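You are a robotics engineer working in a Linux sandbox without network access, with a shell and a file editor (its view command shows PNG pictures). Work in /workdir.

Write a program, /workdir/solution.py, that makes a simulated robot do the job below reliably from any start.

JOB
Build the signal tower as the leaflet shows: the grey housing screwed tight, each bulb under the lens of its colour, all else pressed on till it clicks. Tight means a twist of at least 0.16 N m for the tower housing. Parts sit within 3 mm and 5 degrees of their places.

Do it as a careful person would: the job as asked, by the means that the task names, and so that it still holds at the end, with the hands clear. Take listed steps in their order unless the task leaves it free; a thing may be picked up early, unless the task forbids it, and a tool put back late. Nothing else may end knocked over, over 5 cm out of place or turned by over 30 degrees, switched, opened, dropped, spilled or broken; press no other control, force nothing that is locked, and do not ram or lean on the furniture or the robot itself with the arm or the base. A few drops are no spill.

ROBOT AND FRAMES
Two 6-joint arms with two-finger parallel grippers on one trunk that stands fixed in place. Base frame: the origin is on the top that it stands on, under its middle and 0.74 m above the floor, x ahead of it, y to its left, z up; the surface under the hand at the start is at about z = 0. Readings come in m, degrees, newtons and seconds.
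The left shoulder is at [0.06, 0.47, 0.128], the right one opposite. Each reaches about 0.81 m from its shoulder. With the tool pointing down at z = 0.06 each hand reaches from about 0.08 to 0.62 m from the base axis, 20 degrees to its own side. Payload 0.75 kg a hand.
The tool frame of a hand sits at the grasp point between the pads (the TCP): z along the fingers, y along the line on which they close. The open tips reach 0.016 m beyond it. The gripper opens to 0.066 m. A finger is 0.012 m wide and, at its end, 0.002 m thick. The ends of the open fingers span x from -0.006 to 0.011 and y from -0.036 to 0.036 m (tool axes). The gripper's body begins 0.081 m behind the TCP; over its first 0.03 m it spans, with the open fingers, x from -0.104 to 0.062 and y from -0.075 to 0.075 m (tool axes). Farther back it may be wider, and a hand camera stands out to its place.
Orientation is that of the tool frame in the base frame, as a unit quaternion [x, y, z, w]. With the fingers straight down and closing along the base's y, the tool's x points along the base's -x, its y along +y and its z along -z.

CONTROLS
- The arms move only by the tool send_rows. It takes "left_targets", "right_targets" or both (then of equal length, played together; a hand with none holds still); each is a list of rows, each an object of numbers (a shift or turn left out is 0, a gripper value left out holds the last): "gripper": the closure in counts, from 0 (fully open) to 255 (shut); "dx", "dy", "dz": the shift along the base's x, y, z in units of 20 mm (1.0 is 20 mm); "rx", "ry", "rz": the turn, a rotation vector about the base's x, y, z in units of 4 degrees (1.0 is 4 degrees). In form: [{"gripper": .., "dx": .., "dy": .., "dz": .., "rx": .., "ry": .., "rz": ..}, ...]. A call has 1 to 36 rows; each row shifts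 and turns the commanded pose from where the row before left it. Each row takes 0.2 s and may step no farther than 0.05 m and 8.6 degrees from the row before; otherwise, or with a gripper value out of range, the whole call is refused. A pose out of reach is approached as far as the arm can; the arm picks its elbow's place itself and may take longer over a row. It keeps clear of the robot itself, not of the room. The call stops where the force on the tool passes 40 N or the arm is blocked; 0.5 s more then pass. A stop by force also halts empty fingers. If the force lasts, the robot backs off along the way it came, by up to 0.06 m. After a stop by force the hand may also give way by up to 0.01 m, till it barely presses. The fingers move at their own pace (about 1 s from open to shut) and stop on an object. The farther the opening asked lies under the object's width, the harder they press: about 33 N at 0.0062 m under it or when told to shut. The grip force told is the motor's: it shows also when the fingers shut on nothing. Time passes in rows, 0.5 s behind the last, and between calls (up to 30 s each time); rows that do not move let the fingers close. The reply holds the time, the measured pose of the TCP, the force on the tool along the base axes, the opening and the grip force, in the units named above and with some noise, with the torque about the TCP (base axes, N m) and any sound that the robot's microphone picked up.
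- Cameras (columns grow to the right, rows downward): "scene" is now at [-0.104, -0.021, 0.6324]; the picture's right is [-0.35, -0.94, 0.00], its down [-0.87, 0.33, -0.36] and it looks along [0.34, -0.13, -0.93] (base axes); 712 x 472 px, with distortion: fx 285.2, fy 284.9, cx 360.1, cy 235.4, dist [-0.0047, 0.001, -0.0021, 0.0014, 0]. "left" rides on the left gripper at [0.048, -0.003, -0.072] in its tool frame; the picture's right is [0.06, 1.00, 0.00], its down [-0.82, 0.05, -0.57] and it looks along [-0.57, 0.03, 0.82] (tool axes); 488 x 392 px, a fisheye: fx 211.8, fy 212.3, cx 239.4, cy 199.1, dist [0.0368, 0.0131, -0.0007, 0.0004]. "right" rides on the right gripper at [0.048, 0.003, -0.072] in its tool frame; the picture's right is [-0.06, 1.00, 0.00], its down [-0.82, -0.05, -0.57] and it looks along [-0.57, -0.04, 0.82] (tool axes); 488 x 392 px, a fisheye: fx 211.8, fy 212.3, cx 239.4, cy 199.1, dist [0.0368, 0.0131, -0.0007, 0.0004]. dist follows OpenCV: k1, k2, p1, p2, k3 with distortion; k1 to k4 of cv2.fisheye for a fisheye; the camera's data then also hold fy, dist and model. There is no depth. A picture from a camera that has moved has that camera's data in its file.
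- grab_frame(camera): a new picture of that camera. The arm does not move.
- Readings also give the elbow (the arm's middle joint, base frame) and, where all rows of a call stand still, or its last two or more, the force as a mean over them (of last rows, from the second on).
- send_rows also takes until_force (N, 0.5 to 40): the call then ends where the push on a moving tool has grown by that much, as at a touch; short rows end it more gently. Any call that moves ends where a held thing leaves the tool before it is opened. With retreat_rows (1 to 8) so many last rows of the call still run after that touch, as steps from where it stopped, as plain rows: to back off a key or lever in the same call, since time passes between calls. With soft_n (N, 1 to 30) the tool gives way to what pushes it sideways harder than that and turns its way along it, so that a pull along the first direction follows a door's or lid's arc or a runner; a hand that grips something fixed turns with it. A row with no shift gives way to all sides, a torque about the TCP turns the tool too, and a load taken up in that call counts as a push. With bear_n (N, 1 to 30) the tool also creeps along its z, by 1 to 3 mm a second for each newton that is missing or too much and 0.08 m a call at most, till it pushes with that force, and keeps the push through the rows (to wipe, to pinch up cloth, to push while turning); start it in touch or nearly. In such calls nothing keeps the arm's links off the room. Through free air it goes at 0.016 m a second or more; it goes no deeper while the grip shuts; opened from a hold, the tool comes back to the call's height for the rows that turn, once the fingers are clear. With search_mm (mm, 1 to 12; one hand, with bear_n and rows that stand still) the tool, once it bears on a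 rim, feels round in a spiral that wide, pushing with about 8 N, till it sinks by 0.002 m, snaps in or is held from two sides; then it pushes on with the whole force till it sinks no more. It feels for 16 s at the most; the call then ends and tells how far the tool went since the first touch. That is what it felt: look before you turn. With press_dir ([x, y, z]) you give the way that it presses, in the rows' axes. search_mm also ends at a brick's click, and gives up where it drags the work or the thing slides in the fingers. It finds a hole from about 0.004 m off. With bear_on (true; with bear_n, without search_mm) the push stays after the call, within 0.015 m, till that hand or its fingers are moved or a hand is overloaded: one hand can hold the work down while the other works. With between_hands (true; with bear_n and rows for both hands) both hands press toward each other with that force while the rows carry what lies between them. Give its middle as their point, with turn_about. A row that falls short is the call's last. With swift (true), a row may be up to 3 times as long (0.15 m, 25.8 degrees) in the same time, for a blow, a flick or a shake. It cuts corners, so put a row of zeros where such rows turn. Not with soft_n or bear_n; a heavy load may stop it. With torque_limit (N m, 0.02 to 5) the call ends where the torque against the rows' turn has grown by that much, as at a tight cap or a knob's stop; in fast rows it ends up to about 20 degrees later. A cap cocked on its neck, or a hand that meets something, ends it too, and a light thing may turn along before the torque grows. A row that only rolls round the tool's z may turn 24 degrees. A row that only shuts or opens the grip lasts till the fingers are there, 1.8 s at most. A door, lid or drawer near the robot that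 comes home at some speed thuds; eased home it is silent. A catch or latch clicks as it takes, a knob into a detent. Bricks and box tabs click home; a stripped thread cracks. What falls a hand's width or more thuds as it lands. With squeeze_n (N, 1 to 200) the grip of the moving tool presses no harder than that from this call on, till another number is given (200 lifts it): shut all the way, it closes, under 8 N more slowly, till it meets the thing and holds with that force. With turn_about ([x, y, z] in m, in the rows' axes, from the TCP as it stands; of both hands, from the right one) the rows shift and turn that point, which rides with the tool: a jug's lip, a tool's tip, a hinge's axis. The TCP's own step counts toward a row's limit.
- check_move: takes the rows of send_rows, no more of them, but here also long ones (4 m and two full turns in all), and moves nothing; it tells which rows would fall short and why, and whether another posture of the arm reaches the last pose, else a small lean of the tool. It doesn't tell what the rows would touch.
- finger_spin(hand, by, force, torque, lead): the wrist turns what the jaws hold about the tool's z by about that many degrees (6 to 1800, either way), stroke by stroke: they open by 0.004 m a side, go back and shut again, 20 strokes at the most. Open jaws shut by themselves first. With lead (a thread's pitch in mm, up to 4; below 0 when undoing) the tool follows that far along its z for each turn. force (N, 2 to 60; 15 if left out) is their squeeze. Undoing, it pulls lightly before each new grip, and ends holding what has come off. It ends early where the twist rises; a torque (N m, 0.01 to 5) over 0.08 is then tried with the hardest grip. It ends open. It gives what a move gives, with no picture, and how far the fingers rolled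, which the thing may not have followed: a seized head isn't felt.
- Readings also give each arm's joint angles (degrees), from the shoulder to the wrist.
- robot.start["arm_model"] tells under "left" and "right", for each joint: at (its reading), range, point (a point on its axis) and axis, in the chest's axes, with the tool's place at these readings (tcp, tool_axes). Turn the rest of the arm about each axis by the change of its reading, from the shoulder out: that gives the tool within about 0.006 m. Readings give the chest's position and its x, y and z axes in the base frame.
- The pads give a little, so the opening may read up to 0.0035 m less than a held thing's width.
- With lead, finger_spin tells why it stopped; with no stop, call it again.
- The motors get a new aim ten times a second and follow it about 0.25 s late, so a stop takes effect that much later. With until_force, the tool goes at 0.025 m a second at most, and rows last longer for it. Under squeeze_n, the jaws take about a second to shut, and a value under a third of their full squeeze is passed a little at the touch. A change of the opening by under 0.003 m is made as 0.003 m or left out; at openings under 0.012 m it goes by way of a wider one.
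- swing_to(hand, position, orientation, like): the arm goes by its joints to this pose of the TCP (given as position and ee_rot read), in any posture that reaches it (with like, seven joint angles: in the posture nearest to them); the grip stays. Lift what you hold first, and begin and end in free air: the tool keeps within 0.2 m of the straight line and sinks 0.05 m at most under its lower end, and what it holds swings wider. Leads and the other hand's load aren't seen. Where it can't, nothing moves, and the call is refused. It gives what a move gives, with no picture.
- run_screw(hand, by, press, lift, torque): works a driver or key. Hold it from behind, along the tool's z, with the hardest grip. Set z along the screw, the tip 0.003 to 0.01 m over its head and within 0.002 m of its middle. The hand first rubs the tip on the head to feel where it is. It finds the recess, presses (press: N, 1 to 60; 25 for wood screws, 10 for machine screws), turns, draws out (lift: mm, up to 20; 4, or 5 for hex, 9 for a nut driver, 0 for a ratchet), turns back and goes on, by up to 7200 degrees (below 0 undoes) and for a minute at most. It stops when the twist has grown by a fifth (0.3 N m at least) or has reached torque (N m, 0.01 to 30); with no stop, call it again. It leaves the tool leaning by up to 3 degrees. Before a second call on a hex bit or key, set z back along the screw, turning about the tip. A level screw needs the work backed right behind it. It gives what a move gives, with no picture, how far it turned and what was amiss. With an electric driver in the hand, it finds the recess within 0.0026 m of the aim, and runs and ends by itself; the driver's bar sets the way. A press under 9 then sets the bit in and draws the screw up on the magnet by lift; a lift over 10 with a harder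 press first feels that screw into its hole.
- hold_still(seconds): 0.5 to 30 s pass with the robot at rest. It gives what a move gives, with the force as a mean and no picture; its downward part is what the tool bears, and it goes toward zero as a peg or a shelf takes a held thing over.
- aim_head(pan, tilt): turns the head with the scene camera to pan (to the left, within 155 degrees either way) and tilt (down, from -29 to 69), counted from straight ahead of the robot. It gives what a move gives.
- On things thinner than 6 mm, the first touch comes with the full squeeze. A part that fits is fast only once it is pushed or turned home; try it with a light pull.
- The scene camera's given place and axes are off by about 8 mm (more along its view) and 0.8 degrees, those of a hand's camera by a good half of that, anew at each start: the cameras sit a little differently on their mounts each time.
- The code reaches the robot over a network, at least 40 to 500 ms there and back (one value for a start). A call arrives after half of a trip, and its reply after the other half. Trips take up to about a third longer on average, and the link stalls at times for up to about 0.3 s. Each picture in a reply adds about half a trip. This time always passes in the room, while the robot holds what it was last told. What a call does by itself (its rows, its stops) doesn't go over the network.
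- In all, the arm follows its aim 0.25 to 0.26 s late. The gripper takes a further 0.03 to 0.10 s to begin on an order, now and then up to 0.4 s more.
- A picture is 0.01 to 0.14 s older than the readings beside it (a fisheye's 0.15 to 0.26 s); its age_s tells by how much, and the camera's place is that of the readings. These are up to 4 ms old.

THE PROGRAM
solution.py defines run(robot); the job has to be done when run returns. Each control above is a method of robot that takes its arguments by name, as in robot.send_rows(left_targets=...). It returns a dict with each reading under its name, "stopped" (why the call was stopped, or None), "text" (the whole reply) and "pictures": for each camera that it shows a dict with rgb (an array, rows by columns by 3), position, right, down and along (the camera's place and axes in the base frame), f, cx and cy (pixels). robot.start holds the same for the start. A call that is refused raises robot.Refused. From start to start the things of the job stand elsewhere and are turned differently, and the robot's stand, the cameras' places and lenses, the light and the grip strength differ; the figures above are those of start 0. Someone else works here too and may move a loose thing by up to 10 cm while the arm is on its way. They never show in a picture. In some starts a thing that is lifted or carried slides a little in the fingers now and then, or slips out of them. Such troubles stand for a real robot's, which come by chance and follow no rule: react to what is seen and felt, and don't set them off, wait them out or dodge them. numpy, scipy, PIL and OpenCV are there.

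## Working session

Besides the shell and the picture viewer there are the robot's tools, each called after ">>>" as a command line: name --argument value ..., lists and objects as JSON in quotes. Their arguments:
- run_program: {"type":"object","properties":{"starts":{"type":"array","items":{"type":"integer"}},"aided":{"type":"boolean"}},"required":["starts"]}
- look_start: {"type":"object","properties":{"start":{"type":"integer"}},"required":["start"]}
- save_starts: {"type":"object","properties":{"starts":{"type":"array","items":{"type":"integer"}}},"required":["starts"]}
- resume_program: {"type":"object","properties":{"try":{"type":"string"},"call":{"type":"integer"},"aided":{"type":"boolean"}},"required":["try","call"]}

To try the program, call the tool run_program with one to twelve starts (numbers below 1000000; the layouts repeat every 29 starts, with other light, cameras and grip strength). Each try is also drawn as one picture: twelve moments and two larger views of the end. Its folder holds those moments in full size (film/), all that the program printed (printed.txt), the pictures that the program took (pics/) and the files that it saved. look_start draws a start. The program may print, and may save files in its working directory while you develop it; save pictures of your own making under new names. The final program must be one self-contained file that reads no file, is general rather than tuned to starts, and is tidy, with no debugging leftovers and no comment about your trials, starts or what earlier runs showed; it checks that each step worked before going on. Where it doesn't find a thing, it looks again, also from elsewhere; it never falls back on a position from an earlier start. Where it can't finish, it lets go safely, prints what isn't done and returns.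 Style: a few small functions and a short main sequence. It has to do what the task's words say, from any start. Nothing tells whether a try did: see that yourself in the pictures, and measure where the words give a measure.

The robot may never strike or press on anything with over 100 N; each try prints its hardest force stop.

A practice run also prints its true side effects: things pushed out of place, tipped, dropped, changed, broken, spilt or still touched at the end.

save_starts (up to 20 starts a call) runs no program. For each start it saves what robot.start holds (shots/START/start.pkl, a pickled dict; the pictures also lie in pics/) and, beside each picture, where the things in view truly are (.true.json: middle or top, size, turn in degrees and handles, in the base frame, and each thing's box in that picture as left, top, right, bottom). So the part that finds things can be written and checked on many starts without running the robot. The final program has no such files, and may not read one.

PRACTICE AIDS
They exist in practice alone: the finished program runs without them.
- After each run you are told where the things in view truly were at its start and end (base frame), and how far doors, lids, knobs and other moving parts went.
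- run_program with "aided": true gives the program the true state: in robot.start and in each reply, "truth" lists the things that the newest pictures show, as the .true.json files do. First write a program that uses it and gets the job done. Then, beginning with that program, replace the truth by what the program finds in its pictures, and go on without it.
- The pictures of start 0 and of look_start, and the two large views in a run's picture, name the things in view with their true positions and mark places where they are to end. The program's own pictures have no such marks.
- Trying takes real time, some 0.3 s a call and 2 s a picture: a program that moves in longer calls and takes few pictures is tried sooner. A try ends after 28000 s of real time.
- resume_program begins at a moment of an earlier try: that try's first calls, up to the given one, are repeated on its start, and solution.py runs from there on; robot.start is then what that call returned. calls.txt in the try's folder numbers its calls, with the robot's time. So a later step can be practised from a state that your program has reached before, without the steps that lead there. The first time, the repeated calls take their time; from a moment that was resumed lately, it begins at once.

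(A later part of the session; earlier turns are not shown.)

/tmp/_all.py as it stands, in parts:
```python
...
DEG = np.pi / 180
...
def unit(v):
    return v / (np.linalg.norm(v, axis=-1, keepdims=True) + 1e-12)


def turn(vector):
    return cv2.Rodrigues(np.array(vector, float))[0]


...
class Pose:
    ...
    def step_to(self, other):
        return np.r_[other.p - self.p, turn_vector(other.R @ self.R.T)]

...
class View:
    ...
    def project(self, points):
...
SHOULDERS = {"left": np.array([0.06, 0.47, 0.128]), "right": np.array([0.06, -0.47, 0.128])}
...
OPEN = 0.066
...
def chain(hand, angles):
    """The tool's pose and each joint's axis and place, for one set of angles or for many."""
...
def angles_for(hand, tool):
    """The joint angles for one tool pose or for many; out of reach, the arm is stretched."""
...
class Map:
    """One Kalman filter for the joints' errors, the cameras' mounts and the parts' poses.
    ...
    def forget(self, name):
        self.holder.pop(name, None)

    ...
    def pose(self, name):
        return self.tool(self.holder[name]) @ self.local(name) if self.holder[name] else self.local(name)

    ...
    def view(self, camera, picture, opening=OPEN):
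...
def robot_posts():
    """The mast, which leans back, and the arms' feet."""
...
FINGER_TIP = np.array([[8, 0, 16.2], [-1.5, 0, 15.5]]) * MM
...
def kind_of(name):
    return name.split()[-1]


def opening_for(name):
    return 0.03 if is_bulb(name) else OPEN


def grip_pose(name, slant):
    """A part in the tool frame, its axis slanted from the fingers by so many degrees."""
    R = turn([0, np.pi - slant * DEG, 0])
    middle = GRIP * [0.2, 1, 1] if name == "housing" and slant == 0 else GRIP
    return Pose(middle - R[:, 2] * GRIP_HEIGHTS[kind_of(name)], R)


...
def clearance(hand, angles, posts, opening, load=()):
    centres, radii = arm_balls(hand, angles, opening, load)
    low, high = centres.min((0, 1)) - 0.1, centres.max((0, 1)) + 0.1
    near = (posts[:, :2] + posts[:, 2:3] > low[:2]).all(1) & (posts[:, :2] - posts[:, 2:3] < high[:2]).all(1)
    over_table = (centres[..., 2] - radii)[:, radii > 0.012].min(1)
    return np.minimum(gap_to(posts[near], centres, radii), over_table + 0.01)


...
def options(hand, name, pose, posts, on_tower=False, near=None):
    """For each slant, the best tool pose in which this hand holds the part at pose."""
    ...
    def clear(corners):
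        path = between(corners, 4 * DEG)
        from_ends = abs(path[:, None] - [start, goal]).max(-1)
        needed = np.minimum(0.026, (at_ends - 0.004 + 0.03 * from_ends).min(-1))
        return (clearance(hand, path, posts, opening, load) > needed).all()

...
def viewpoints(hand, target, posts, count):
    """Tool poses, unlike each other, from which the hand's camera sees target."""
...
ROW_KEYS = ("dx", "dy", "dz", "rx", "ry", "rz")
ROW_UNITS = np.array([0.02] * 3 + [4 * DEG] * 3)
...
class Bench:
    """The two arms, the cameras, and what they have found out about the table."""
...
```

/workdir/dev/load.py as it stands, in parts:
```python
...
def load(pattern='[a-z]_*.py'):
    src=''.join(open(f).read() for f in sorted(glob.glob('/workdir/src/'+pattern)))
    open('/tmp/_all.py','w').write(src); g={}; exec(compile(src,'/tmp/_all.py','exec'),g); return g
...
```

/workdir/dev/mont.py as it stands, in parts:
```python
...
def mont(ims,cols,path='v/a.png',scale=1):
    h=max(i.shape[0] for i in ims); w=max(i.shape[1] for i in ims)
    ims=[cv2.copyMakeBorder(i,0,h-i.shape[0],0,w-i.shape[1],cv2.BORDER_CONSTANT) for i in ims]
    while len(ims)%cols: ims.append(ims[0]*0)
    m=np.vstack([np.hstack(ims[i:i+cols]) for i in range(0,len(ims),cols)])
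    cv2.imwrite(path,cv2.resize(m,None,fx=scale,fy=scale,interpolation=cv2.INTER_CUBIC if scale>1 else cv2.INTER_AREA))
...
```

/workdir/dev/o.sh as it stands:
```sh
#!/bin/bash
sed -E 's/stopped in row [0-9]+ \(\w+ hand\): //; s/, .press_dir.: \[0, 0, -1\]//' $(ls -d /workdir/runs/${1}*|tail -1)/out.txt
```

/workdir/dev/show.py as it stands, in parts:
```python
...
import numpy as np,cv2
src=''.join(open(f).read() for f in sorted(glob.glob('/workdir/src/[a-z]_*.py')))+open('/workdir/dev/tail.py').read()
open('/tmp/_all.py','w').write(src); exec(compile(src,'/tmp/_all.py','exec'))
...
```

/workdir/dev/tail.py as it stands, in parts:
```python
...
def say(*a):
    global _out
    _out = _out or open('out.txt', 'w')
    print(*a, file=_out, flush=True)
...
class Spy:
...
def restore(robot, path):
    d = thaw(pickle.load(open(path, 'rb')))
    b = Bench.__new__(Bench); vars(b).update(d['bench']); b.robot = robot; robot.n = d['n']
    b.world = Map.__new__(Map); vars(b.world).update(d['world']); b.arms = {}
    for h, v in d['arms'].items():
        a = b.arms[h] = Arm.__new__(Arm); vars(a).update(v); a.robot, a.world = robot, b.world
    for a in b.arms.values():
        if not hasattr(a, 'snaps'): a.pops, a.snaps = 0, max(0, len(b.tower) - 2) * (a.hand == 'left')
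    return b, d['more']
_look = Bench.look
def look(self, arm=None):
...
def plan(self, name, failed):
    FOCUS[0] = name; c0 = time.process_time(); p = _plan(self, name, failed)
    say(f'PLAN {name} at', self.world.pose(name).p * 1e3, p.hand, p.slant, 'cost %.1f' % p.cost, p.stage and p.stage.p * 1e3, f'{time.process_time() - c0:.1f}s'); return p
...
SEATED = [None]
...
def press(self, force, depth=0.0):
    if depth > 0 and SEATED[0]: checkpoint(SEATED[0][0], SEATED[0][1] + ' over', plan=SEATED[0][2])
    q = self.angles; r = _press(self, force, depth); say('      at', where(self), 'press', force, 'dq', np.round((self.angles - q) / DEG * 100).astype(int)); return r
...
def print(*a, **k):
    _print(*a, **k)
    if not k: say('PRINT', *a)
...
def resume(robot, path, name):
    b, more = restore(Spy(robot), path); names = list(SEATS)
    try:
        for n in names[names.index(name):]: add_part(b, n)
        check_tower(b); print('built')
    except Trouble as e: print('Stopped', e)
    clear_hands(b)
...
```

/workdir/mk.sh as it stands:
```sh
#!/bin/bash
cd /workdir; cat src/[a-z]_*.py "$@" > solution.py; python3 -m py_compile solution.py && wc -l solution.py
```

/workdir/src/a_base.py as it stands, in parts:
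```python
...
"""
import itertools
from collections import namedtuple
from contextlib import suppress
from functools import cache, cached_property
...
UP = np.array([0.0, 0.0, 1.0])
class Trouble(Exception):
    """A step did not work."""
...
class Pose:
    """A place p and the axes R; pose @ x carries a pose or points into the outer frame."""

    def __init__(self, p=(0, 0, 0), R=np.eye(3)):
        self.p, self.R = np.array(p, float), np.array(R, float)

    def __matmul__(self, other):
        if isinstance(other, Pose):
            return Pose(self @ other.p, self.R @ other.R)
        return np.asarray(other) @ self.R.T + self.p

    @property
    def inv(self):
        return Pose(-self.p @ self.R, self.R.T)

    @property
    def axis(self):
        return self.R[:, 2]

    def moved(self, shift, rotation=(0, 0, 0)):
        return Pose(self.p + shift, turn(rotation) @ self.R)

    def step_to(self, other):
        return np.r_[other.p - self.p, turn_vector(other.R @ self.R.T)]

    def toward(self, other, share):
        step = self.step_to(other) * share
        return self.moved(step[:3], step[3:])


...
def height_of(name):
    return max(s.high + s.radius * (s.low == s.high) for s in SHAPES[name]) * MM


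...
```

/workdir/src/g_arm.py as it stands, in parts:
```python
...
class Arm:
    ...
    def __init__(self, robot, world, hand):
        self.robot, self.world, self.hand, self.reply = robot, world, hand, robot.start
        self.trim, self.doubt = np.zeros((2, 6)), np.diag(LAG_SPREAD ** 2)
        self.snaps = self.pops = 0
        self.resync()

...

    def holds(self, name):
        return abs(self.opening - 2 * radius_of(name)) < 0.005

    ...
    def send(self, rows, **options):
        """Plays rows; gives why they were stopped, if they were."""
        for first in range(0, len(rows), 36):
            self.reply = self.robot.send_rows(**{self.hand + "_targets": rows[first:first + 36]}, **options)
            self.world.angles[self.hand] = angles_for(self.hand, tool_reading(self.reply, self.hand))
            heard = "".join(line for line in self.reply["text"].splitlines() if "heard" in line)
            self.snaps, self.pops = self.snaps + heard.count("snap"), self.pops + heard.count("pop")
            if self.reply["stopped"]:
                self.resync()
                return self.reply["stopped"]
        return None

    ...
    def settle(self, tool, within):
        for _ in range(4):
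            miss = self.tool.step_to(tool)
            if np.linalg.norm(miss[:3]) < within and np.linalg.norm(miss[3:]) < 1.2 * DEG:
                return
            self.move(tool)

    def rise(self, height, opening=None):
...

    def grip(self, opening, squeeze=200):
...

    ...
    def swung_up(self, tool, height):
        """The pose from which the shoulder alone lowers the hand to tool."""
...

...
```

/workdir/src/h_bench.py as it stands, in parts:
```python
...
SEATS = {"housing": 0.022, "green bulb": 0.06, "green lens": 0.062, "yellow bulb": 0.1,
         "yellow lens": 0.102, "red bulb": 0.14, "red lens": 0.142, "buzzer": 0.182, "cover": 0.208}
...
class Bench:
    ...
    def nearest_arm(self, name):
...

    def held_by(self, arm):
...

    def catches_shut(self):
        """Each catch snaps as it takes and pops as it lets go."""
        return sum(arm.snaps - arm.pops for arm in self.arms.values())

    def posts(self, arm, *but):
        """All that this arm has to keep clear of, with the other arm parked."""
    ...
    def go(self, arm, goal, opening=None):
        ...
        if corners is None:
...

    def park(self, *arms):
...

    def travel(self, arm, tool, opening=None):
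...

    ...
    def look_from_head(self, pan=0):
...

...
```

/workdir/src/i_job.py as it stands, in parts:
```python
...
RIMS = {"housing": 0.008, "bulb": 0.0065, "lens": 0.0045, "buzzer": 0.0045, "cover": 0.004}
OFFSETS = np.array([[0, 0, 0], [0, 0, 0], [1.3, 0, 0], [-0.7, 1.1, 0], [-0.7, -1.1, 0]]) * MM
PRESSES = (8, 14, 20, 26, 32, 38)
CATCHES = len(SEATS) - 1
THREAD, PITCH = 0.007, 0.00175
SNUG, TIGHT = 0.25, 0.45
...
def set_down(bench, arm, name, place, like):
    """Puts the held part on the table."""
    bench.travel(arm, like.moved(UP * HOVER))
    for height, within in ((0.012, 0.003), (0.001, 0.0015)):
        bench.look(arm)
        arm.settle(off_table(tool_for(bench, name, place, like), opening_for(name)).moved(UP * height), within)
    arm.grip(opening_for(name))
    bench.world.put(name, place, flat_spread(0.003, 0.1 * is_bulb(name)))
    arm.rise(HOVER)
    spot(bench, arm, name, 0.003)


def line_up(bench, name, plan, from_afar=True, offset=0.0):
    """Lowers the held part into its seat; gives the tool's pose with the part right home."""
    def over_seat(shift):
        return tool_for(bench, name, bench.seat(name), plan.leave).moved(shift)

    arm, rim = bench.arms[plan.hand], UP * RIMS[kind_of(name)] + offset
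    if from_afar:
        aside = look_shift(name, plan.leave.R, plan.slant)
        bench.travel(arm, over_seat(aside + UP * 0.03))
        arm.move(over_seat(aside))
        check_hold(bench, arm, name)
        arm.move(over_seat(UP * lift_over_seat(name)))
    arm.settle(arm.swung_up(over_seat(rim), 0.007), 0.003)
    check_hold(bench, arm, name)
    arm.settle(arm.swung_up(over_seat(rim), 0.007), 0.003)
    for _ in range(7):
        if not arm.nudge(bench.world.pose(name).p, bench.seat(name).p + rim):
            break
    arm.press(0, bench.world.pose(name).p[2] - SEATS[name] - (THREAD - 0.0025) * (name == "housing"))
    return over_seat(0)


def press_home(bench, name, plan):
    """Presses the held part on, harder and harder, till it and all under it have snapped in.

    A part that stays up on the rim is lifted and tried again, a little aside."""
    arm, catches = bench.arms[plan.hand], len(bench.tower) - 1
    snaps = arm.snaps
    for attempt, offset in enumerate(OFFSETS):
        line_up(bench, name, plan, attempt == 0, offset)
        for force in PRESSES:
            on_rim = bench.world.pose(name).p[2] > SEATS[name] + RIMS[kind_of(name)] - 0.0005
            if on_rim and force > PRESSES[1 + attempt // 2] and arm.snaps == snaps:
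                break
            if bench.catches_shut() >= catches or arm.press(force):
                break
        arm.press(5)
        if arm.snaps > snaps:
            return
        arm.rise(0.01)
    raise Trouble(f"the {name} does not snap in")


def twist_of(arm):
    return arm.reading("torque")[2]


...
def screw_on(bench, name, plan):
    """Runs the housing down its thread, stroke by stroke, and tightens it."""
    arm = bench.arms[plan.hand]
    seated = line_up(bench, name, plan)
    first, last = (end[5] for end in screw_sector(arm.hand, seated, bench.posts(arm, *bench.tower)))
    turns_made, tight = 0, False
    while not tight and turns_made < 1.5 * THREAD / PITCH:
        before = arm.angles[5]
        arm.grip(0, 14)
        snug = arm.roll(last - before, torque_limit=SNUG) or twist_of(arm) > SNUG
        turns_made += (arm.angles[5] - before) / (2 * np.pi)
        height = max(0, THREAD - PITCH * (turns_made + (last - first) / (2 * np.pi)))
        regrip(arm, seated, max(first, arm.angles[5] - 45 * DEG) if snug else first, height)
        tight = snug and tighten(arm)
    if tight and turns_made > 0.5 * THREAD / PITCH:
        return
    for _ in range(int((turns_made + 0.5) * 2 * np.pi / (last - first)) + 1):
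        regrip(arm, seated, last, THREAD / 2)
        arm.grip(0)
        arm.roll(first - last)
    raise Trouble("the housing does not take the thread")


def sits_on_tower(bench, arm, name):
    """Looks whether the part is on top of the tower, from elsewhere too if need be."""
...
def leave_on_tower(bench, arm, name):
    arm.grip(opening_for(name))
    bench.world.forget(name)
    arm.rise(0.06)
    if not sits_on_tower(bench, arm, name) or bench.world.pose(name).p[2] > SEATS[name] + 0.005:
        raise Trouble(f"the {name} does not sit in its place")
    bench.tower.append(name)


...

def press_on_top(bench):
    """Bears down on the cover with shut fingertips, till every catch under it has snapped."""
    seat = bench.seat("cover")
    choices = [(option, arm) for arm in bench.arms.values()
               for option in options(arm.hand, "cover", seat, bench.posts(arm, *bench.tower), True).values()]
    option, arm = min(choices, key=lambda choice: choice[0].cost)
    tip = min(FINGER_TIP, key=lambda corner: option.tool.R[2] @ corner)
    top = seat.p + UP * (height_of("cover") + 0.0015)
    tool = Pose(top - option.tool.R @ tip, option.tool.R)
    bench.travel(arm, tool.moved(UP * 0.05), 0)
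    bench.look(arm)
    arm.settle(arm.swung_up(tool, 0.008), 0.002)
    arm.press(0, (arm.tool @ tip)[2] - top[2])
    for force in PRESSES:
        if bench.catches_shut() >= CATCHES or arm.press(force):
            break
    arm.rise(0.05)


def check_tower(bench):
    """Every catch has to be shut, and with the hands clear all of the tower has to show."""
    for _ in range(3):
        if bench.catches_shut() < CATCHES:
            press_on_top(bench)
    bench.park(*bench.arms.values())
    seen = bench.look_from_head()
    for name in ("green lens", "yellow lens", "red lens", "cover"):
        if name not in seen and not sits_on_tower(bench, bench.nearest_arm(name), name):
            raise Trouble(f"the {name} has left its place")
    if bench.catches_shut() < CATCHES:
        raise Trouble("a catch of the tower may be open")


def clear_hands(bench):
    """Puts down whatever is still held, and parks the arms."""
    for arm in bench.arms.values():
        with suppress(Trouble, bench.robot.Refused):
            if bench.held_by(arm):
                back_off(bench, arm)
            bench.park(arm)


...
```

>>> resume_program --try "024_start31" --call 352 --aided true

```text
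start 31: the program ran to its end; ended at 614 s after 34 calls; force stops 4, the hardest at 40 N; side effects: none; picture: runs/025_start31/film.png
truly, at the start (base frame, m): tower housing middle [0.2, 0.197, 0.023], turned -178.0 degrees; green bulb middle [0.269, 0.294, 0.008], turned -45.0 degrees; green lens middle [0.221, -0.01, 0.023], turned 41.0 degrees; yellow bulb middle [0.26, 0.141, 0.008], turned 92.0 degrees; yellow lens middle [0.129, 0.185, 0.023], turned -169.0 degrees; red bulb middle [0.254, 0.404, 0.008], turned 30.0 degrees; red lens middle [0.15, -0.132, 0.023], turned -150.0 degrees; tower buzzer middle [0.234, 0.506, 0.016], turned 170.0 degrees; tower cover middle [0.248, -0.191, 0.009], turned 136.0 degrees; signal tower leaflet middle [0.477, 0.22, 0.133], turned -87.0 degrees; bulb block middle [0.14, 0.315, 0.008], turned -90.0 degrees
truly, at the end (base frame, m): tower housing middle [0.12, 0.1, 0.045], turned -83.0 degrees; green lens middle [0.12, 0.1, 0.085], turned 41.0 degrees; yellow lens middle [0.12, 0.101, 0.125], turned -108.0 degrees; red lens middle [0.119, 0.1, 0.165], turned -150.0 degrees; tower buzzer middle [0.119, 0.1, 0.198], turned 136.0 degrees; tower cover middle [0.119, 0.1, 0.217], turned 3.0 degrees; bulb block middle [0.14, 0.315, 0.008], turned -90.0 degrees; signal tower leaflet middle [0.477, 0.22, 0.133], turned -87.0 degrees
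Stopped a catch of the tower may be open
```

```bash
cd /workdir; ls runs | tail -3; dev/o.sh 025 | cut -c1-200
```

```text
024_start31
024_start44
025_start31
catches 7
  #352 t570 l 18r follow<go  F [-0.9  4.2 -4.8] Tz -0.01 w 0.0 
      miss [ 1.5  1.2 -0.5] dq [ 29 -17  31  -6  -7   3] q [-81   6  70   0 104  -6] sync 
  #353 LOOK left 0.1s cov:1.00[-3.5  0.5 -1.8]tilt 0.3/0.0 bas:0.97
  #354 t573 l 6r follow<move  F [ 0.5 -4.5  2.1] Tz 0.02 w 0.0 
      miss [-0.4 -2.4 -0.7] dq [ -7  52 -52  -8  11   7] q [-81   3  82   0  94  -6] sync 
  #355 t574 l 3r follow<move  F [ 0.5  0.4 -2.3] Tz 0.00 w 0.0 
      miss [ 0.8 -0.7 -1.2] dq [ 18  27 -10 -16   3   0] q [-81   3  82   0  94  -6] sync 
  #356 t575 l 4r press<press_on_top  F [0.  1.4 3. ] Tz -0.04 w 0.0 
      at [119.   95.2 231.1] press 0 dq [ 6 97 -2 -7 -6  9]
  #357 t576 l 2r press<press_on_top  F [ 0.9 -4.1 14.5] Tz -0.03 w 0.0 
      at [118.9  94.9 230. ] press 8 dq [-7 21 -4  9  7 -6]
  #358 t577 l 2r press<press_on_top  F [-0.3  4.8 13. ] Tz -0.02 w 0.0 
      at [118.8  95.4 229.9] press 14 dq [-1  3 -2  0 15 -1]
  #359 t578 l 2r press<press_on_top  F [ 0.8 -4.2 24.5] Tz 0.02 w 0.0 
      at [118.8  95.3 229.8] press 20 dq [ 0  2  0  0 -1  0]
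  #360 t580 l 2r press<press_on_top  F [ 2.5 -6.7 37.2] Tz -0.08 w 0.0 
      at [119.   95.5 229. ] press 26 dq [ -1   1  14   8  -7 -16]
  #361 t580 l 2r press<press_on_top  F [ 0.   3.  -0.8] Tz 0.01 w 0.3 the force on the tool passed its limit at 40 N (the readings are from after the 
      at [119.8  95.5 229.4] press 32 dq [ 16 -15  12  -9 -20  17]
  #362 t583 l 7r follow<move  F [ 1.3 -8.   5.9] Tz 0.00 w 0.0 
      miss [-0.8 -0.6 -1.7] dq [-17  37 -15   9  26  -4] q [-81   6  70   0 104  -6] sync [ 0.1 -0.4 -1.   0.3  0.1 -0. ]
  #363 t584 l 3r follow<go  F [ 0.1  2.8 -5. ] Tz -0.01 w 0.0 
      miss [-2.2  1.9  0.6] dq [-42 -38  36  27  11  -4] q [-81   6  70   0 104  -6] sync [-1.7  1.1  0.3  0.1 -0.3 -0.2]
  #364 LOOK left 0.1s cov:1.00[-3.6  0.7 -1.4]tilt 0.2/0.0 bas:1.00
  #365 t586 l 7r follow<move  F [ 1.4 -3.6  1.5] Tz -0.01 w 0.0 
      miss [ 0.4 -0.1 -0.7] dq [ 11  -1  15 -10 -19  -7] q [-81   3  82   0  94  -6] sync 
  #366 t588 l 4r press<press_on_top  F [-0.3  3.9 -0.2] Tz -0.02 w 0.0 
      at [118.5  95.8 230.7] press 0 dq [  1  99  15   2 -16   5]
  #367 t589 l 2r press<press_on_top  F [-1.5  3.5  5.8] Tz -0.03 w 0.0 
      at [118.5  95.2 229. ] press 8 dq [-6 26 -2  9 -1 -5]
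  #368 t590 l 2r press<press_on_top  F [-0.5  2.8 12. ] Tz 0.04 w 0.0 
      at [118.5  95.4 228.9] press 14 dq [ 1 -4  7  0 -3  1]
  #369 t591 l 2r press<press_on_top  F [-1.   5.2 15.4] Tz 0.01 w 0.0 
      at [118.6  95.5 228.9] press 20 dq [ 6  6 -7 -8 10  5]
  #370 t592 l 2r press<press_on_top  F [ 1.3 -9.5 36.2] Tz -0.04 w 0.0 
      at [118.6  95.3 228.8] press 26 dq [-1  4 -3  0 -1  0]
  #371 t593 l 2r press<press_on_top  F [-0.1  2.3 -0.2] Tz 0.02 w 0.0 the force on the tool passed its limit at 40 N (the readings are from after the 
      at [118.4  95.3 229. ] press 32 dq [-7 -8  6  8 -7 -6]
  #372 t595 l 7r follow<move  F [ 0.1 -3.6  3. ] Tz 0.01 w 0.0 
      miss [ 0.1  1.8 -0.4] dq [  1 -15  28   8  20  24] q [-81   6  71   0 103  -6] sync [-0.2  1.6 -0.2  0.3  0.   0. ]
  #373 t597 l 3r follow<go  F [ 0.  -0.9  0.1] Tz -0.01 w 0.0 
      miss [0.7 0.6 0.3] dq [ 4 -5  0 16  8 15] q [-81   6  70   0 104  -6] sync [ 0.6  0.3  0.1  0.1 -0.1 -0.1]
  #374 LOOK left 0.1s cov:1.00[-3.6  0.8 -1.7]tilt 0.3/0.0 bas:1.00
  #375 t599 l 7r follow<move  F [ 0.1 -1.9 -0.9] Tz 0.01 w 0.0 
      miss [-1.8 -2.2 -0. ] dq [-26  23 -28 -10 -17 -19] q [-81   3  82   0  94  -6] sync [ 0.  -0.8 -0.3 -0.   0.  -0. ]
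  #376 t600 l 3r follow<move  F [-1.2  1.2 -1. ] Tz 0.02 w 0.0 
      miss [-0.8 -0.8  0.3] dq [-18  -1  -4   6 -17 -19] q [-81   3  82   0  94  -6] sync 
  #377 t602 l 4r press<press_on_top  F [-0.6  5.4 -2.3] Tz 0.01 w 0.0 
      at [117.2  95.2 230.5] press 0 dq [  3 125   5  -6   9   0]
  #378 t603 l 2r press<press_on_top  F [ 0.1 -2.4 14.1] Tz 0.04 w 0.0 
      at [117.4  94.8 229. ] press 8 dq [ 2 18  6  0 -7  3]
  #379 t604 l 2r press<press_on_top  F [-1.  -1.2 17.7] Tz 0.02 w 0.0 
      at [117.6  94.8 229. ] press 14 dq [ 7  6 -8 -8 10  6]
  #380 t605 l 2r press<press_on_top  F [ 0.2 -7.8 31.1] Tz -0.01 w 0.0 
      at [117.6  94.9 228.9] press 20 dq [ 0 -2  5  0 -2  0]
  #381 t606 l 2r press<press_on_top  F [ 0.4 -5.  34.6] Tz 0.01 w 0.0 
      at [117.6  94.9 228.9] press 26 dq [  4  -5   7  -8 -10   4]
  #382 t607 l 2r press<press_on_top  F [-1.1  2.7 -2. ] Tz 0.06 w 0.0 the force on the tool passed its limit at 40 N (the readings are from after the 
      at [117.4  94.9 229.2] press 32 dq [ -7   5 -13   8  15  -7]
  #383 t609 l 7r follow<move  F [-0.2  0.6  0.2] Tz 0.00 w 0.0 
      miss [ 0.1  2.3 -0.3] dq [  2 -38  56   8  -2   1] q [-81   6  70   0 104  -6] sync [-0.3  2.1 -0.2  0.1  0.   0. ]
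  #384 t614 l 18r follow<go  F [ 0.4 -0.6 -2.4] Tz 0.03 w 0.0 
      miss [-0.6 -5.  -2.3] dq [-144  -22   61   19  -50 -112] q [  0 -25 110   0  95   0] sync [-0.9 -1.6 -3.1  0.5 -0.   0.3]
  #385 LOOK scene 0.2s rl:0.96 yl:0.99 gl:0.86 cov:1.00[-3.6  0.7 -1.7]tilt 0.3/0.0 buz:0.98 hou:0.98 bas:0.99
PRINT Stopped a catch of the tower may be open
catches 7
```

```bash
cd /workdir; python3 - <<'E'
def sub(p,a,b):
    s=open(p).read(); assert s.count(a)==1,(p,a,s.count(a)); open(p,'w').write(s.replace(a,b))
G,H,I='src/g_arm.py','src/h_bench.py','src/i_job.py'
sub('src/a_base.py',"import itertools\n","import itertools\nimport re\n")
sub(G,"        self.snaps = self.pops = 0\n","        self.heard = []\n")
sub(G,'''            heard = "".join(line for line in self.reply["text"].splitlines() if "heard" in line)
            self.snaps, self.pops = self.snaps + heard.count("snap"), self.pops + heard.count("pop")
''','''            self.heard += re.findall("snap|pop", "".join(re.findall("heard.*", self.reply["text"])))
''')
sub(G,'''    def holds(self, name):''','''    @property
    def popped(self):
        """Whether the last sound was that of a catch letting go."""
        return self.heard[-1:] == ["pop"]

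    def holds(self, name):''')
sub(H,'''    def catches_shut(self):
        """Each catch snaps as it takes and pops as it lets go."""
        return sum(arm.snaps - arm.pops for arm in self.arms.values())

''','')
sub(I,"CATCHES = len(SEATS) - 1\n","")
sub(I,"    arm.press(0, bench.world.pose(name).p[2] - SEATS[name]","    arm.heard.clear()\n    arm.press(0, bench.world.pose(name).p[2] - SEATS[name]")
s=open(I).read()
a=s.index("def press_home"); b=s.index("def twist_of")
s=s[:a]+'''def snaps_in(bench, arm, name, most_on_rim):
    """Presses the held part harder and harder, and eases off; gives whether it has snapped in."""
    for force in PRESSES:
        on_rim = bench.world.pose(name).p[2] > SEATS[name] + RIMS[kind_of(name)] - 0.0005
        if "snap" in arm.heard or on_rim and force > most_on_rim or arm.press(force):
            break
    arm.press(5)
    return "snap" in arm.heard


def press_home(bench, name, plan):
    """Presses the held part on and lets go; one that stays on the rim is tried a little aside."""
    arm = bench.arms[plan.hand]
    for attempt, offset in enumerate(OFFSETS):
        line_up(bench, name, plan, attempt == 0, offset)
        if snaps_in(bench, arm, name, PRESSES[1 + attempt // 2]):
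            break
        arm.rise(0.01)
    else:
        raise Trouble(f"the {name} does not snap in")
    arm.grip(opening_for(name))
    for _ in range(2):
        if arm.popped:
            arm.grip(0)
            arm.heard.clear()
            snaps_in(bench, arm, name, PRESSES[1])
            arm.grip(opening_for(name))


'''+s[b:]
a=s.index("def press_on_top"); b=s.index("def clear_hands")
s=s[:a]+'''def press_on_top(bench):
    """Bears down on the cover with shut fingertips, so that every catch under it is right home."""
    seat = bench.seat("cover")
    choices = [(option, arm) for arm in bench.arms.values()
               for option in options(arm.hand, "cover", seat, bench.posts(arm, *bench.tower), True).values()]
    option, arm = min(choices, key=lambda choice: choice[0].cost)
    tip = min(FINGER_TIP, key=lambda corner: option.tool.R[2] @ corner)
    top = seat.p + UP * height_of("cover")
    tool = Pose(top - option.tool.R @ tip, option.tool.R)
    bench.travel(arm, tool.moved(UP * 0.05), 0)
    bench.look(arm)
    for _ in range(3):
        arm.settle(arm.swung_up(tool, 0.01), 0.002)
        arm.heard.clear()
        arm.press(0, (arm.tool @ tip)[2] - top[2])
        for force in PRESSES:
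            if arm.press(force):
                break
        arm.rise(0.05)
        if not arm.popped:
            return
    raise Trouble("a catch of the tower does not stay shut")


def check_tower(bench):
    """With the hands clear, the lenses and the cover have to show in their places."""
    bench.park(*bench.arms.values())
    seen = bench.look_from_head()
    for name in ("green lens", "yellow lens", "red lens", "cover"):
        if name not in seen and not sits_on_tower(bench, bench.nearest_arm(name), name):
            raise Trouble(f"the {name} has left its place")


'''+s[b:]
open(I,'w').write(s)
sub(I,"        check_tower(bench)\n","        press_on_top(bench)\n        check_tower(bench)\n")
sub(I,"    arm.grip(opening_for(name))\n    bench.world.forget(name)\n","    bench.world.forget(name)\n")
sub(I,'''    if tight and turns_made > 0.5 * THREAD / PITCH:
        return
''','''    if tight and turns_made > 0.5 * THREAD / PITCH:
        arm.grip(OPEN)
        return
''')
T='dev/tail.py'
sub(T,"    for a in b.arms.values():\n        if not hasattr(a, 'snaps'): a.pops, a.snaps = 0, max(0, len(b.tower) - 2) * (a.hand == 'left')\n","    for a in b.arms.values(): a.heard = []\n")
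sub(T,"        check_tower(b); print('built')\n","        press_on_top(b); check_tower(b); print('built')\n")
sub(T,"    if depth > 0 and SEATED[0]: checkpoint","    if depth > 0 and SEATED[0] and SEATED[0][0].held_by(self): checkpoint")
E
./mk.sh dev/tail.py; python3 dev/t_survey.py "range(0,29)" 2>&1 | cut -c1-200 | grep -c '!'; python3 dev/t_plan.py "range(29)"
```

```text
1910 solution.py
5
0 [ 0.17 -0.05] r0 l-58 r30 l-52 l-15 l-58 r-15 l30 r-15 0s
1 [ 0.27 -0.  ] r0 l58 r-15 l58 l-15 l52 r-15 l30 r-30 0s
2 [0.12 0.1 ] l0 l90>l58 l0 r58 l-15 l110>l58 l-15 l15 r30 1s
3 [ 0.27 -0.  ] l0 l-70>l-58 r-15 l58 r-15 l-58 r-15 l-15 l-30 0s
4 [0.22 0.05] l0 r-90>r-52 l0 l58 l0 l45 l-15 l15 r30 1s
5 [0.17 0.1 ] r-15>l0 l58 l0 l58 l-15 l-52 l-15 l0 l-30 0s
6 [0.22 0.15] l0 l70>l58 r45 l58 l15 l58 l-15 l0 l0 0s
7 [0.27 0.  ] r0 l-90>r-58 r-15 l-58 l15 l110>r58 r-15 l-15 r30 0s
8 [ 0.07 -0.05] **housing FAIL** l58 r15 r110>r-52 l30 l58 r0 l30 r15 1s
9 [ 0.22 -0.05] r0 r58(4) r0 r58 l-15 l110>l-52 r-15 r0 r-15 1s
10 [ 0.27 -0.  ] r-15>r0 r58 r-15 r58 l-15 r-90>r58 l-15 l-15 r30 0s
11 [0.22 0.05] l0 l-70>r58 r-15 l-110>r58 l0 l90>l58 l15 l0 r-30 1s
12 [0.17 0.05] r0 l90>l58 r-15 l-58(5) l0 l-58 l0 l30 r30 1s
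13 [0.22 0.15] l0 l58 r45 l58 l-15 l58 l-15 l0 r-45 0s
14 [0.17 0.1 ] l0 l58 l-30 l-45(5) l0 l-52 l0 l15 r30 1s
15 [0.12 0.05] l0 l-128>r-52 r15 l-58 r-15 l-110>r-52 l-15 l0 r-30 1s
16 [0.17 0.  ] l0 l-110>l-58 r-15 l58 r-15 l-110>r58 r-15 l15 l-15 1s
17 [0.22 0.05] r0 r-90>l52 r-15 l-52 l0 l-58 l0 l0 r30 0s
18 [0.22 0.15] l0 l58 r45 l128>r-52 l15 l-110>r-52 l-15 l0 l0 1s
19 [0.27 0.1 ] l0 l-52 r-30 l-52 l0 l-110>r-52 l-30 l15 l-45 1s
20 [ 0.17 -0.1 ] r0 l-52 r-15 l90>l-52 l30 r110>l52 r-15 r-15 r15 1s
21 [0.17 0.01] r0 l-58 r0 l-58 l0 l-52 r-15 l-15 r-15 0s
22 [0.17 0.15] l0 l58 l-30 l58 l15 l90>l58 l-15 l0 l0 1s
23 [0.27 0.1 ] l0 l-90>r-52 l15 l-58 l0 l58 r-45 l0 l-45 0s
24 [0.27 0.1 ] r0>l0 l-52 r30 l-90>r-52 l-15 l58 l0 l0 l-15 0s
25 [0.17 0.1 ] r0>l0 l58 l0 l58(3) l0 l58 l0 l0 l-30 1s
26 [0.12 0.1 ] r15>r0 l-58 r-30 l58(4) l0 l-58 l-15 l15 r30 1s
27 [0.12 0.05] r0 l-45 r-15 l58 l0 r58 l0 l15 r-30 0s
28 [0.27 0.1 ] r0>l0 l58 r30 l110>r-52 l30 l90>l58 l0 l-15 r-45 1s
```

```bash
cd /workdir; python3 dev/t_survey.py "range(0,29)" 2>&1 | cut -c1-220 | grep '!'; ls shots | sort -n | tr '\n' ' '
```

```text
7 L 58 132 0 w340|B 19|0.97/19|0.96/12|0.95/26|0.93/16|0.99/25|1.00/25|base 1.00 [0.29 0.  ] 0|0.94/25|!yellow bulb 0.58/271|1.00/19 3.5s
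21 B 19|0.98/14|0.99/18|!red lens 0.00/999|0.98/15|1.00/18|1.00/15|base 1.00 [ 0.16 -0.01] 0|0.96/20|1.00/23|1.00/24 3.3s
23 L 96 112 -1 w326|B 11|0.91/4|1.00/7|!red lens 0.50/6|0.99/8|1.00/9|1.00/2|base 1.00 [0.26 0.1 ] 0|0.98/6|0.95/9|0.99/8 3.5s
26 L 97 1 1 w210|B 12|!green lens 0.67/6|1.00/5|1.00/4|0.97/4|1.00/5|1.00/3|base 1.00 [0.12 0.1 ] 0|0.99/7|1.00/6|1.00/10 4.2s
28 L 85 -44 -3 w248|B 10|0.90/19|0.91/13|!red lens 0.08/11|0.90/16|0.99/14|0.99/17|base 0.97 [0.28 0.11] 0|0.96/9|1.00/12|1.00/13 3.2s
0 1 2 3 4 5 6 7 8 9 10 11 12 13 14 15 16 17 18 19 20 21 22 23 24 25 26 27 28 29 30 31 
```

View /workdir/shots/8/pics/000_scene.png

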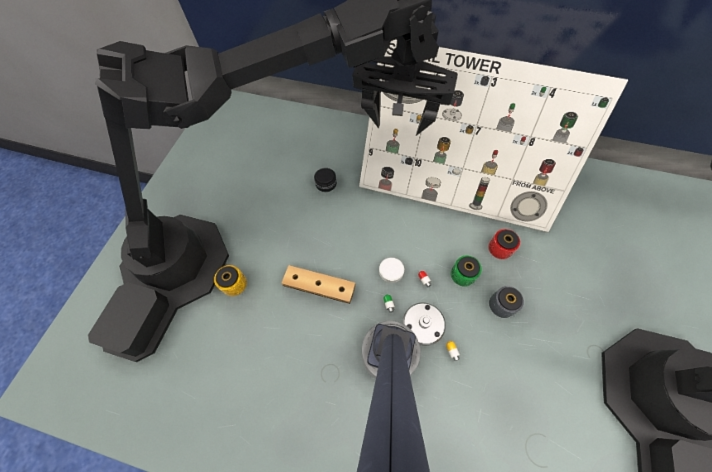

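```bash
cd /workdir; cat > /tmp/t3.py <<'E'
import sys; sys.path.insert(0,'dev'); from load import *
import numpy as np
g=load('[a-f]_*.py'); globals().update(g); np.set_printoptions(linewidth=220,precision=0,suppress=True)
posts=np.array(robot_posts()); seat=Pose([0.07,-0.05,0.022])
for hand in SHOULDERS:
    tool=seat@grip_pose('housing',0).inv; a=np.tile(angles_for(hand,tool),(34,1)); a[:,5]=np.linspace(-165,165,34)*DEG
    print(hand,a[0]/DEG); print(a[:,5]/DEG); print(clearance(hand,a,posts,OPEN)*1e3)
    T=chain(hand,a)[0]; print(np.degrees(np.arctan2(T.R[:,1,0],T.R[:,0,0])))
print('mast bearing',np.degrees(np.arctan2(0.05,-0.085)))
import cv2
ims=[]
for s in range(29):
    st=pickle.load(open(f'shots/{s}/start.pkl','rb')); m=Map(st); v=m.view('scene',st['pictures']['scene'])
    T={t['name']:t for t in json.load(open(f'shots/{s}/pics/000_scene.true.json'))['things']}; t=T.get('signal tower leaflet')
    if not t: continue
    b=[int(x) for x in t['box']]; im=st['pictures']['scene']['rgb'][max(0,b[1]):b[3],max(0,b[0]):b[2],::-1]
    ims.append(cv2.resize(im,(300,200)))
while len(ims)%6: ims.append(ims[0]*0)
cv2.imwrite('v/a.png',np.vstack([np.hstack(ims[i:i+6]) for i in range(0,len(ims),6)]))
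E
python3 /tmp/t3.py
```

```text
left [ -89.   37.   67.   -0.   76. -165.]
[-165. -155. -145. -135. -125. -115. -105.  -95.  -85.  -75.  -65.  -55.  -45.  -35.  -25.  -15.   -5.    5.   15.   25.   35.   45.   55.   65.   75.   85.   95.  105.  115.  125.  135.  145.  155.  165.]
[-17. -21. -21. -21. -18. -16. -10.  -4.   2.  -3.  -7.  -9.  -8.  -4.   1.  -2.  -8. -15. -17. -21. -21. -21. -18. -16. -10.  -4. -15. -22. -22. -22. -22. -18. -16.  -3.]
[-104. -114. -124. -134. -144. -154. -164. -174.  176.  166.  156.  146.  136.  126.  116.  106.   96.   86.   76.   66.   56.   46.   36.   26.   16.    6.   -4.  -14.  -24.  -34.  -44.  -54.  -64.  -74.]
right [  89.   18.   98.    0.   64. -165.]
[-165. -155. -145. -135. -125. -115. -105.  -95.  -85.  -75.  -65.  -55.  -45.  -35.  -25.  -15.   -5.    5.   15.   25.   35.   45.   55.   65.   75.   85.   95.  105.  115.  125.  135.  145.  155.  165.]
[-18. -21. -21. -21. -17. -15.  -8.  -5. -19. -22. -22. -22. -22. -18. -13.  -4. -10. -16. -18. -21. -21. -21. -17. -15.  -8.  -3.   1.  -4.  -8.  -9.  -8.  -3.   2.  -4.]
[  74.   64.   54.   44.   34.   24.   14.    4.   -6.  -16.  -26.  -36.  -46.  -56.  -66.  -76.  -86.  -96. -106. -116. -126. -136. -146. -156. -166. -176.  174.  164.  154.  144.  134.  124.  114.  104.]
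mast bearing 149.53445508054014
```

View /workdir/v/a.png

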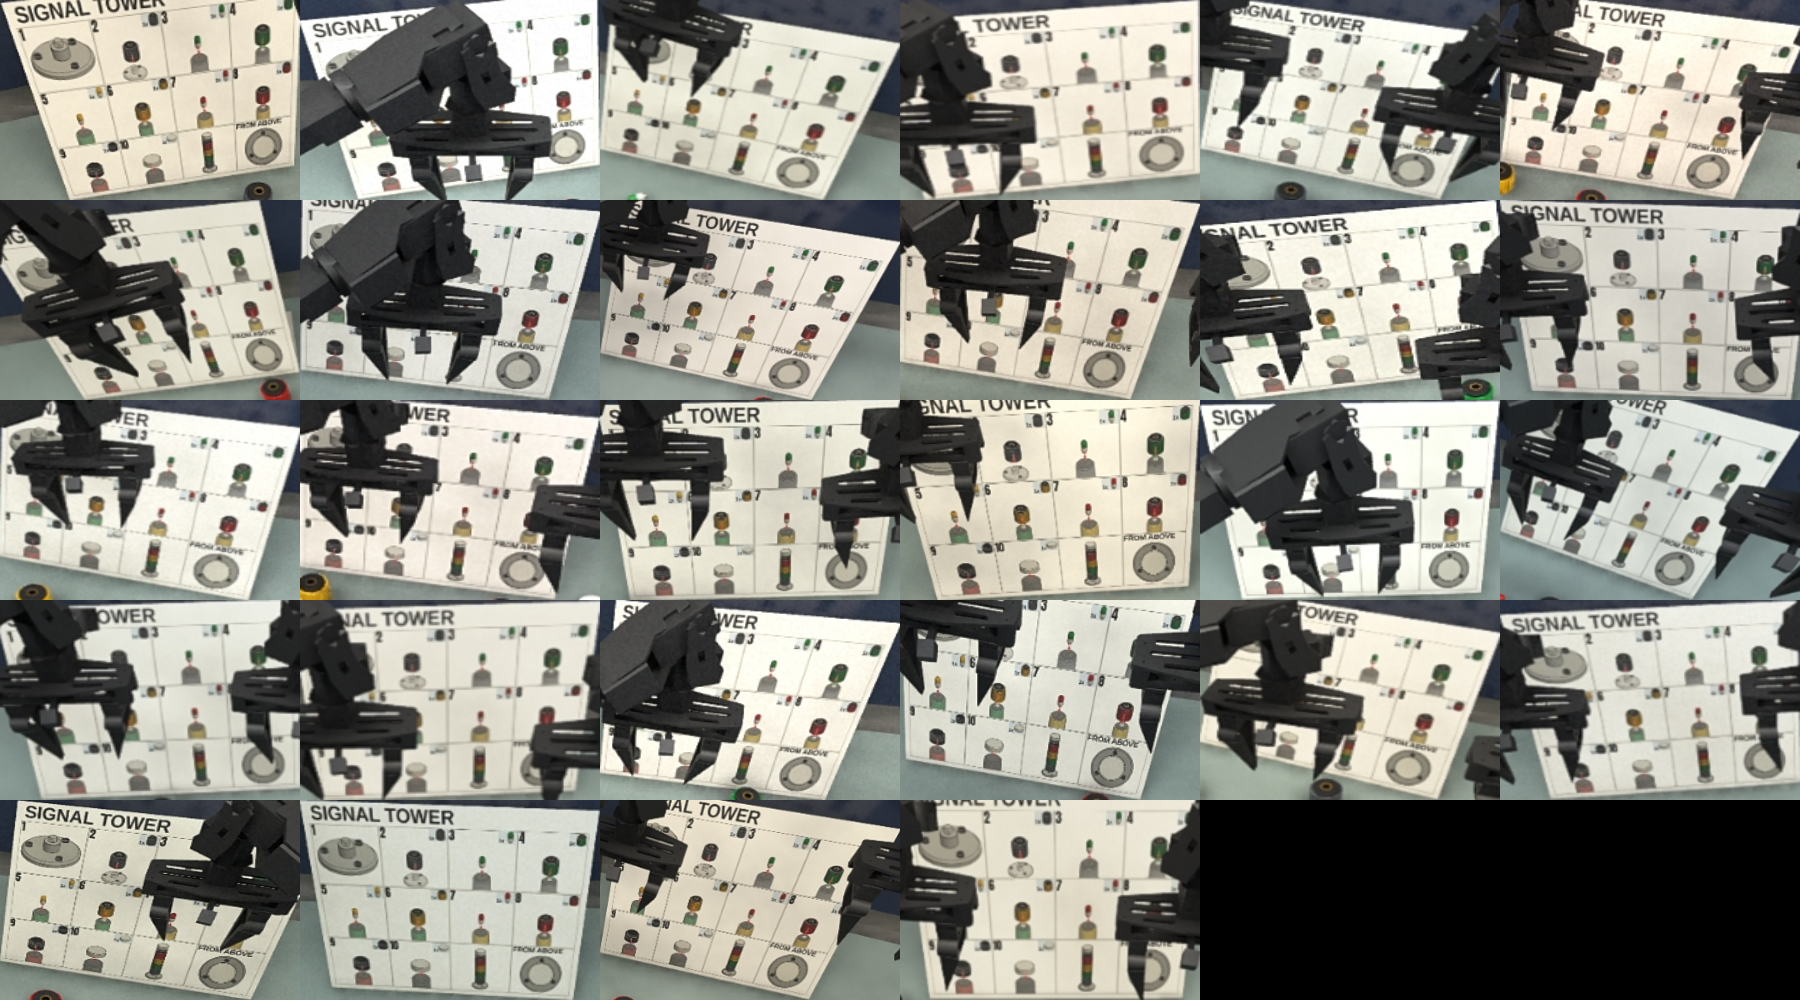

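```bash
cd /workdir; cat > dev/x7.py <<'E'

def run(robot):
    np.set_printoptions(precision=1, suppress=True)
    b = Bench(Spy(robot)); b.park(*b.arms.values()); arm = b.arms['right']
    out = unit(np.array([0.085, -0.05, 0]))
    for az in range(90, 211, 10):
        R = turn(UP * az * DEG) @ np.diag([1.0, -1, -1])
        far = Pose(np.array([0.07, -0.05, 0.062]) + out * 0.06, R)
        if az == 90:
            a = angles_for('right', far.moved(UP * 0.12)); say(a / DEG); b.go(arm, a)
        step = arm.command.step_to(far)
        rows = [dict(zip(ROW_KEYS, (step / ROW_UNITS).tolist()))] + [dict(zip(ROW_KEYS, (np.r_[-out * 0.003, 0, 0, 0] / ROW_UNITS).tolist()))] * 30
        say(az, robot.check_move(right_targets=rows)['text'][:330].replace('\n', ' '))
    for tool in viewpoints('right', np.array([0, 0, 0.12]), b.posts(arm), 3):
        b.travel(arm, tool, OPEN); b.look(arm)
E
./mk.sh dev/tail.py dev/x7.py
```

```text
1925 solution.py
```

>>> run_program --starts '[8]' --aided true

```text
start 8: the program ran to its end; ended at 37 s after 22 calls; force stops 0; side effects: none; picture: runs/026_start8/film.png
truly, at the start (base frame, m): tower housing middle [0.145, -0.189, 0.023], turned 109.0 degrees; green bulb middle [0.089, 0.022, 0.008], turned -150.0 degrees; green lens middle [0.188, -0.108, 0.023], turned 11.0 degrees; yellow bulb middle [0.034, -0.109, 0.008], turned -146.0 degrees; yellow lens middle [0.047, 0.331, 0.023], turned 167.0 degrees; red bulb middle [0.156, -0.035, 0.008], turned -138.0 degrees; red lens middle [0.267, -0.175, 0.023], turned 173.0 degrees; tower buzzer middle [0.332, 0.23, 0.016], turned -92.0 degrees; tower cover middle [0.158, 0.033, 0.009], turned -35.0 degrees; signal tower leaflet middle [0.431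, -0.061, 0.133], turned -91.0 degrees; bulb block middle [0.09, 0.165, 0.008], turned -90.0 degrees
truly, at the end (base frame, m): tower housing middle [0.145, -0.189, 0.023], turned 109.0 degrees; green bulb middle [0.089, 0.022, 0.008], turned -150.0 degrees; green lens middle [0.188, -0.108, 0.023], turned 11.0 degrees; yellow bulb middle [0.034, -0.109, 0.008], turned -146.0 degrees; yellow lens middle [0.047, 0.331, 0.023], turned 167.0 degrees; red bulb middle [0.156, -0.035, 0.008], turned -138.0 degrees; red lens middle [0.267, -0.175, 0.023], turned 173.0 degrees; tower buzzer middle [0.332, 0.23, 0.016], turned -92.0 degrees; tower cover middle [0.158, 0.033, 0.009], turned -35.0 degrees; bulb block middle [0.09, 0.165, 0.008], turned -90.0 degrees; signal tower leaflet middle [0.431, -0.061, 0.133], turned -91.0 degrees
```

```bash
cd /workdir; dev/o.sh 026 | cut -c1-340
```

```text
  #1 t4 l 17r follow<go  F [ 0.4 -1.2 -1.4] Tz 0.03 w 66.0 
      miss [ 0.5 -0.3 -2.5] dq [-28  -1  49  23 -59 -37] q [  0 -25 110   0  95   0] sync [ 0.5 -0.5 -1.9  0.2 -0.2  0.1]
  #2 t7 r 8r follow<go  F [ 0.7  0.  -0.8] Tz -0.03 w 66.0 
      miss [ 0.6  0.2 -1.5] dq [ 5 40 -2  0  7 -6] q [  0 -25 110   0  95   0] sync [ 0.7  0.  -1.  -0.   0.3 -0. ]
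[ 81.    7.1  89.8   0.   83.1 171. ]
  #3 t11 r 19r follow<go  F [ 0.3 -6.1 -4.3] Tz -0.01 w 66.0 
      miss [-0.3 -0.3 -0.1] dq [ 5  5 -4 -3 16 22] q [ 81   7  90   0  83 171] sync 
90 right hand would fall short: row 17, 18, 19, 20, 21, 22, 23, 24, 25, 26, 27, 28, 29, 30, 31 (row 17: joint 6 at its end (1 is at the shoulder); short by 0.005 m and 1.0 degrees; no clear posture reaches the last pose from here)
100 right hand would fall short: row 24, 25, 26, 27, 28, 29, 30, 31 (row 24: the arm would meet the robot's body; short by 0.005 m and 0.0 degrees; no clear posture reaches the last pose from here)
110 right hand would fall short: row 26, 27, 28, 29, 30, 31 (row 26: the arm would meet the robot's body; short by 0.005 m and 0.0 degrees; no clear posture reaches the last pose from here; it does with the tool turned by [6.0, 14.0, 0.0] degrees about the base axes)
120 right hand would fall short: row 28, 29, 30, 31 (row 28: the arm would meet the robot's body; short by 0.004 m and 0.0 degrees; no clear posture reaches the last pose from here; it does with the tool turned by [-8.0, 13.0, 0.0] degrees about the base axes)
130 right hand would fall short: row 31 (row 31: the arm would meet the robot's body; short by 0.004 m and 0.0 degrees; no clear posture reaches the last pose from here; it does with the tool turned by [-10.0, 11.0, 0.0] degrees about the base axes)
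140 right hand would fall short: row 29, 30, 31 (row 29: the arm would meet the robot's body; short by 0.006 m and 0.0 degrees; no clear posture reaches the last pose from here; it does with the tool turned by [-12.0, 10.0, 0.0] degrees about the base axes)
150 right hand would fall short: row 28, 29, 30, 31 (row 28: the arm would meet the robot's body; short by 0.004 m and 0.0 degrees; no clear posture reaches the last pose from here; it does with the tool turned by [14.0, 4.0, 0.0] degrees about the base axes)
160 right hand would fall short: row 28, 29, 30, 31 (row 28: the arm would meet the robot's body; short by 0.003 m and 0.0 degrees; no clear posture reaches the last pose from here; it does with the tool turned by [14.0, 6.0, 0.0] degrees about the base axes)
170 right hand would fall short: row 27, 28, 29, 30, 31 (row 27: the arm would meet the robot's body; short by 0.003 m and 0.0 degrees; no clear posture reaches the last pose from here; it does with the tool turned by [12.0, 9.0, 0.0] degrees about the base axes)
180 right hand would fall short: row 25, 26, 27, 28, 29, 30, 31 (row 25: the arm would meet the robot's body; short by 0.004 m and 0.0 degrees; no clear posture reaches the last pose from here)
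190 right hand would fall short: row 23, 24, 25, 26, 27, 28, 29, 30, 31 (row 23: the arm would meet the robot's body; short by 0.004 m and 0.0 degrees; no clear posture reaches the last pose from here)
200 right hand would fall short: row 22, 23, 24, 25, 26, 27, 28, 29, 30, 31 (row 22: the arm would meet the robot's body; short by 0.005 m and 0.0 degrees; no clear posture reaches the last pose from here)
210 right hand would fall short: row 21, 22, 23, 24, 25, 26, 27, 28, 29, 30, 31 (row 21: the arm would meet the robot's body; short by 0.005 m and 0.0 degrees; no clear posture reaches the last pose from here)
  #4 t24 r 33r follow<go  F [-0.5 -0.3 -0.5] Tz 0.02 w 66.0 
      miss [-1.2  0.7 -1.2] dq [ 17  28 -11  -4   5 -15] q [102 -14 105  -8  55  15] sync 
  #5 LOOK right 0.0s
  #6 t29 r 20r follow<go  F [ 0.7  0.1 -0.8] Tz 0.03 w 66.0 
      miss [ 0.9  0.3 -2. ] dq [  0  21  -2 -26   1 -27] q [ 74  16  69  35  95 -88] sync 
  #7 LOOK right 0.0s
  #8 t36 r 28r follow<go  F [0.7 1.8 1.2] Tz 0.13 w 66.0 
      miss [ 0.5 -0.2  0.3] dq [  6   1 -17 -31  15   3] q [76 16 67 25 96 94] sync 
  #9 LOOK right 0.0s
```

```bash
cd /workdir; cat > /tmp/t4.py <<'E'
import sys; sys.path.insert(0,'/workdir/dev'); from show import *
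ims=[]
for k in (5,7,9):
    b,v,cam,d=get('026',k); im=cv2.resize(d['picture']['rgb'][...,::-1],None,fx=1.35,fy=1.35); print(v.pose.p)
    for x,y,r,lo,hi in robot_posts()[:6]:
        for z in (lo,hi):
            a=np.linspace(0,6.28,30); P=v.project(np.c_[x+r*np.cos(a),y+r*np.sin(a),z+0*a])*1.35
            for p in P: cv2.circle(im,(int(p[0]),int(p[1])),1,(255,0,255),-1)
    ims.append(im)
mont(ims,3)
E
python3 /tmp/t4.py
```

```text
[-0.   -0.15  0.29]
[ 0.15 -0.04  0.29]
[ 0.07 -0.02  0.34]
```

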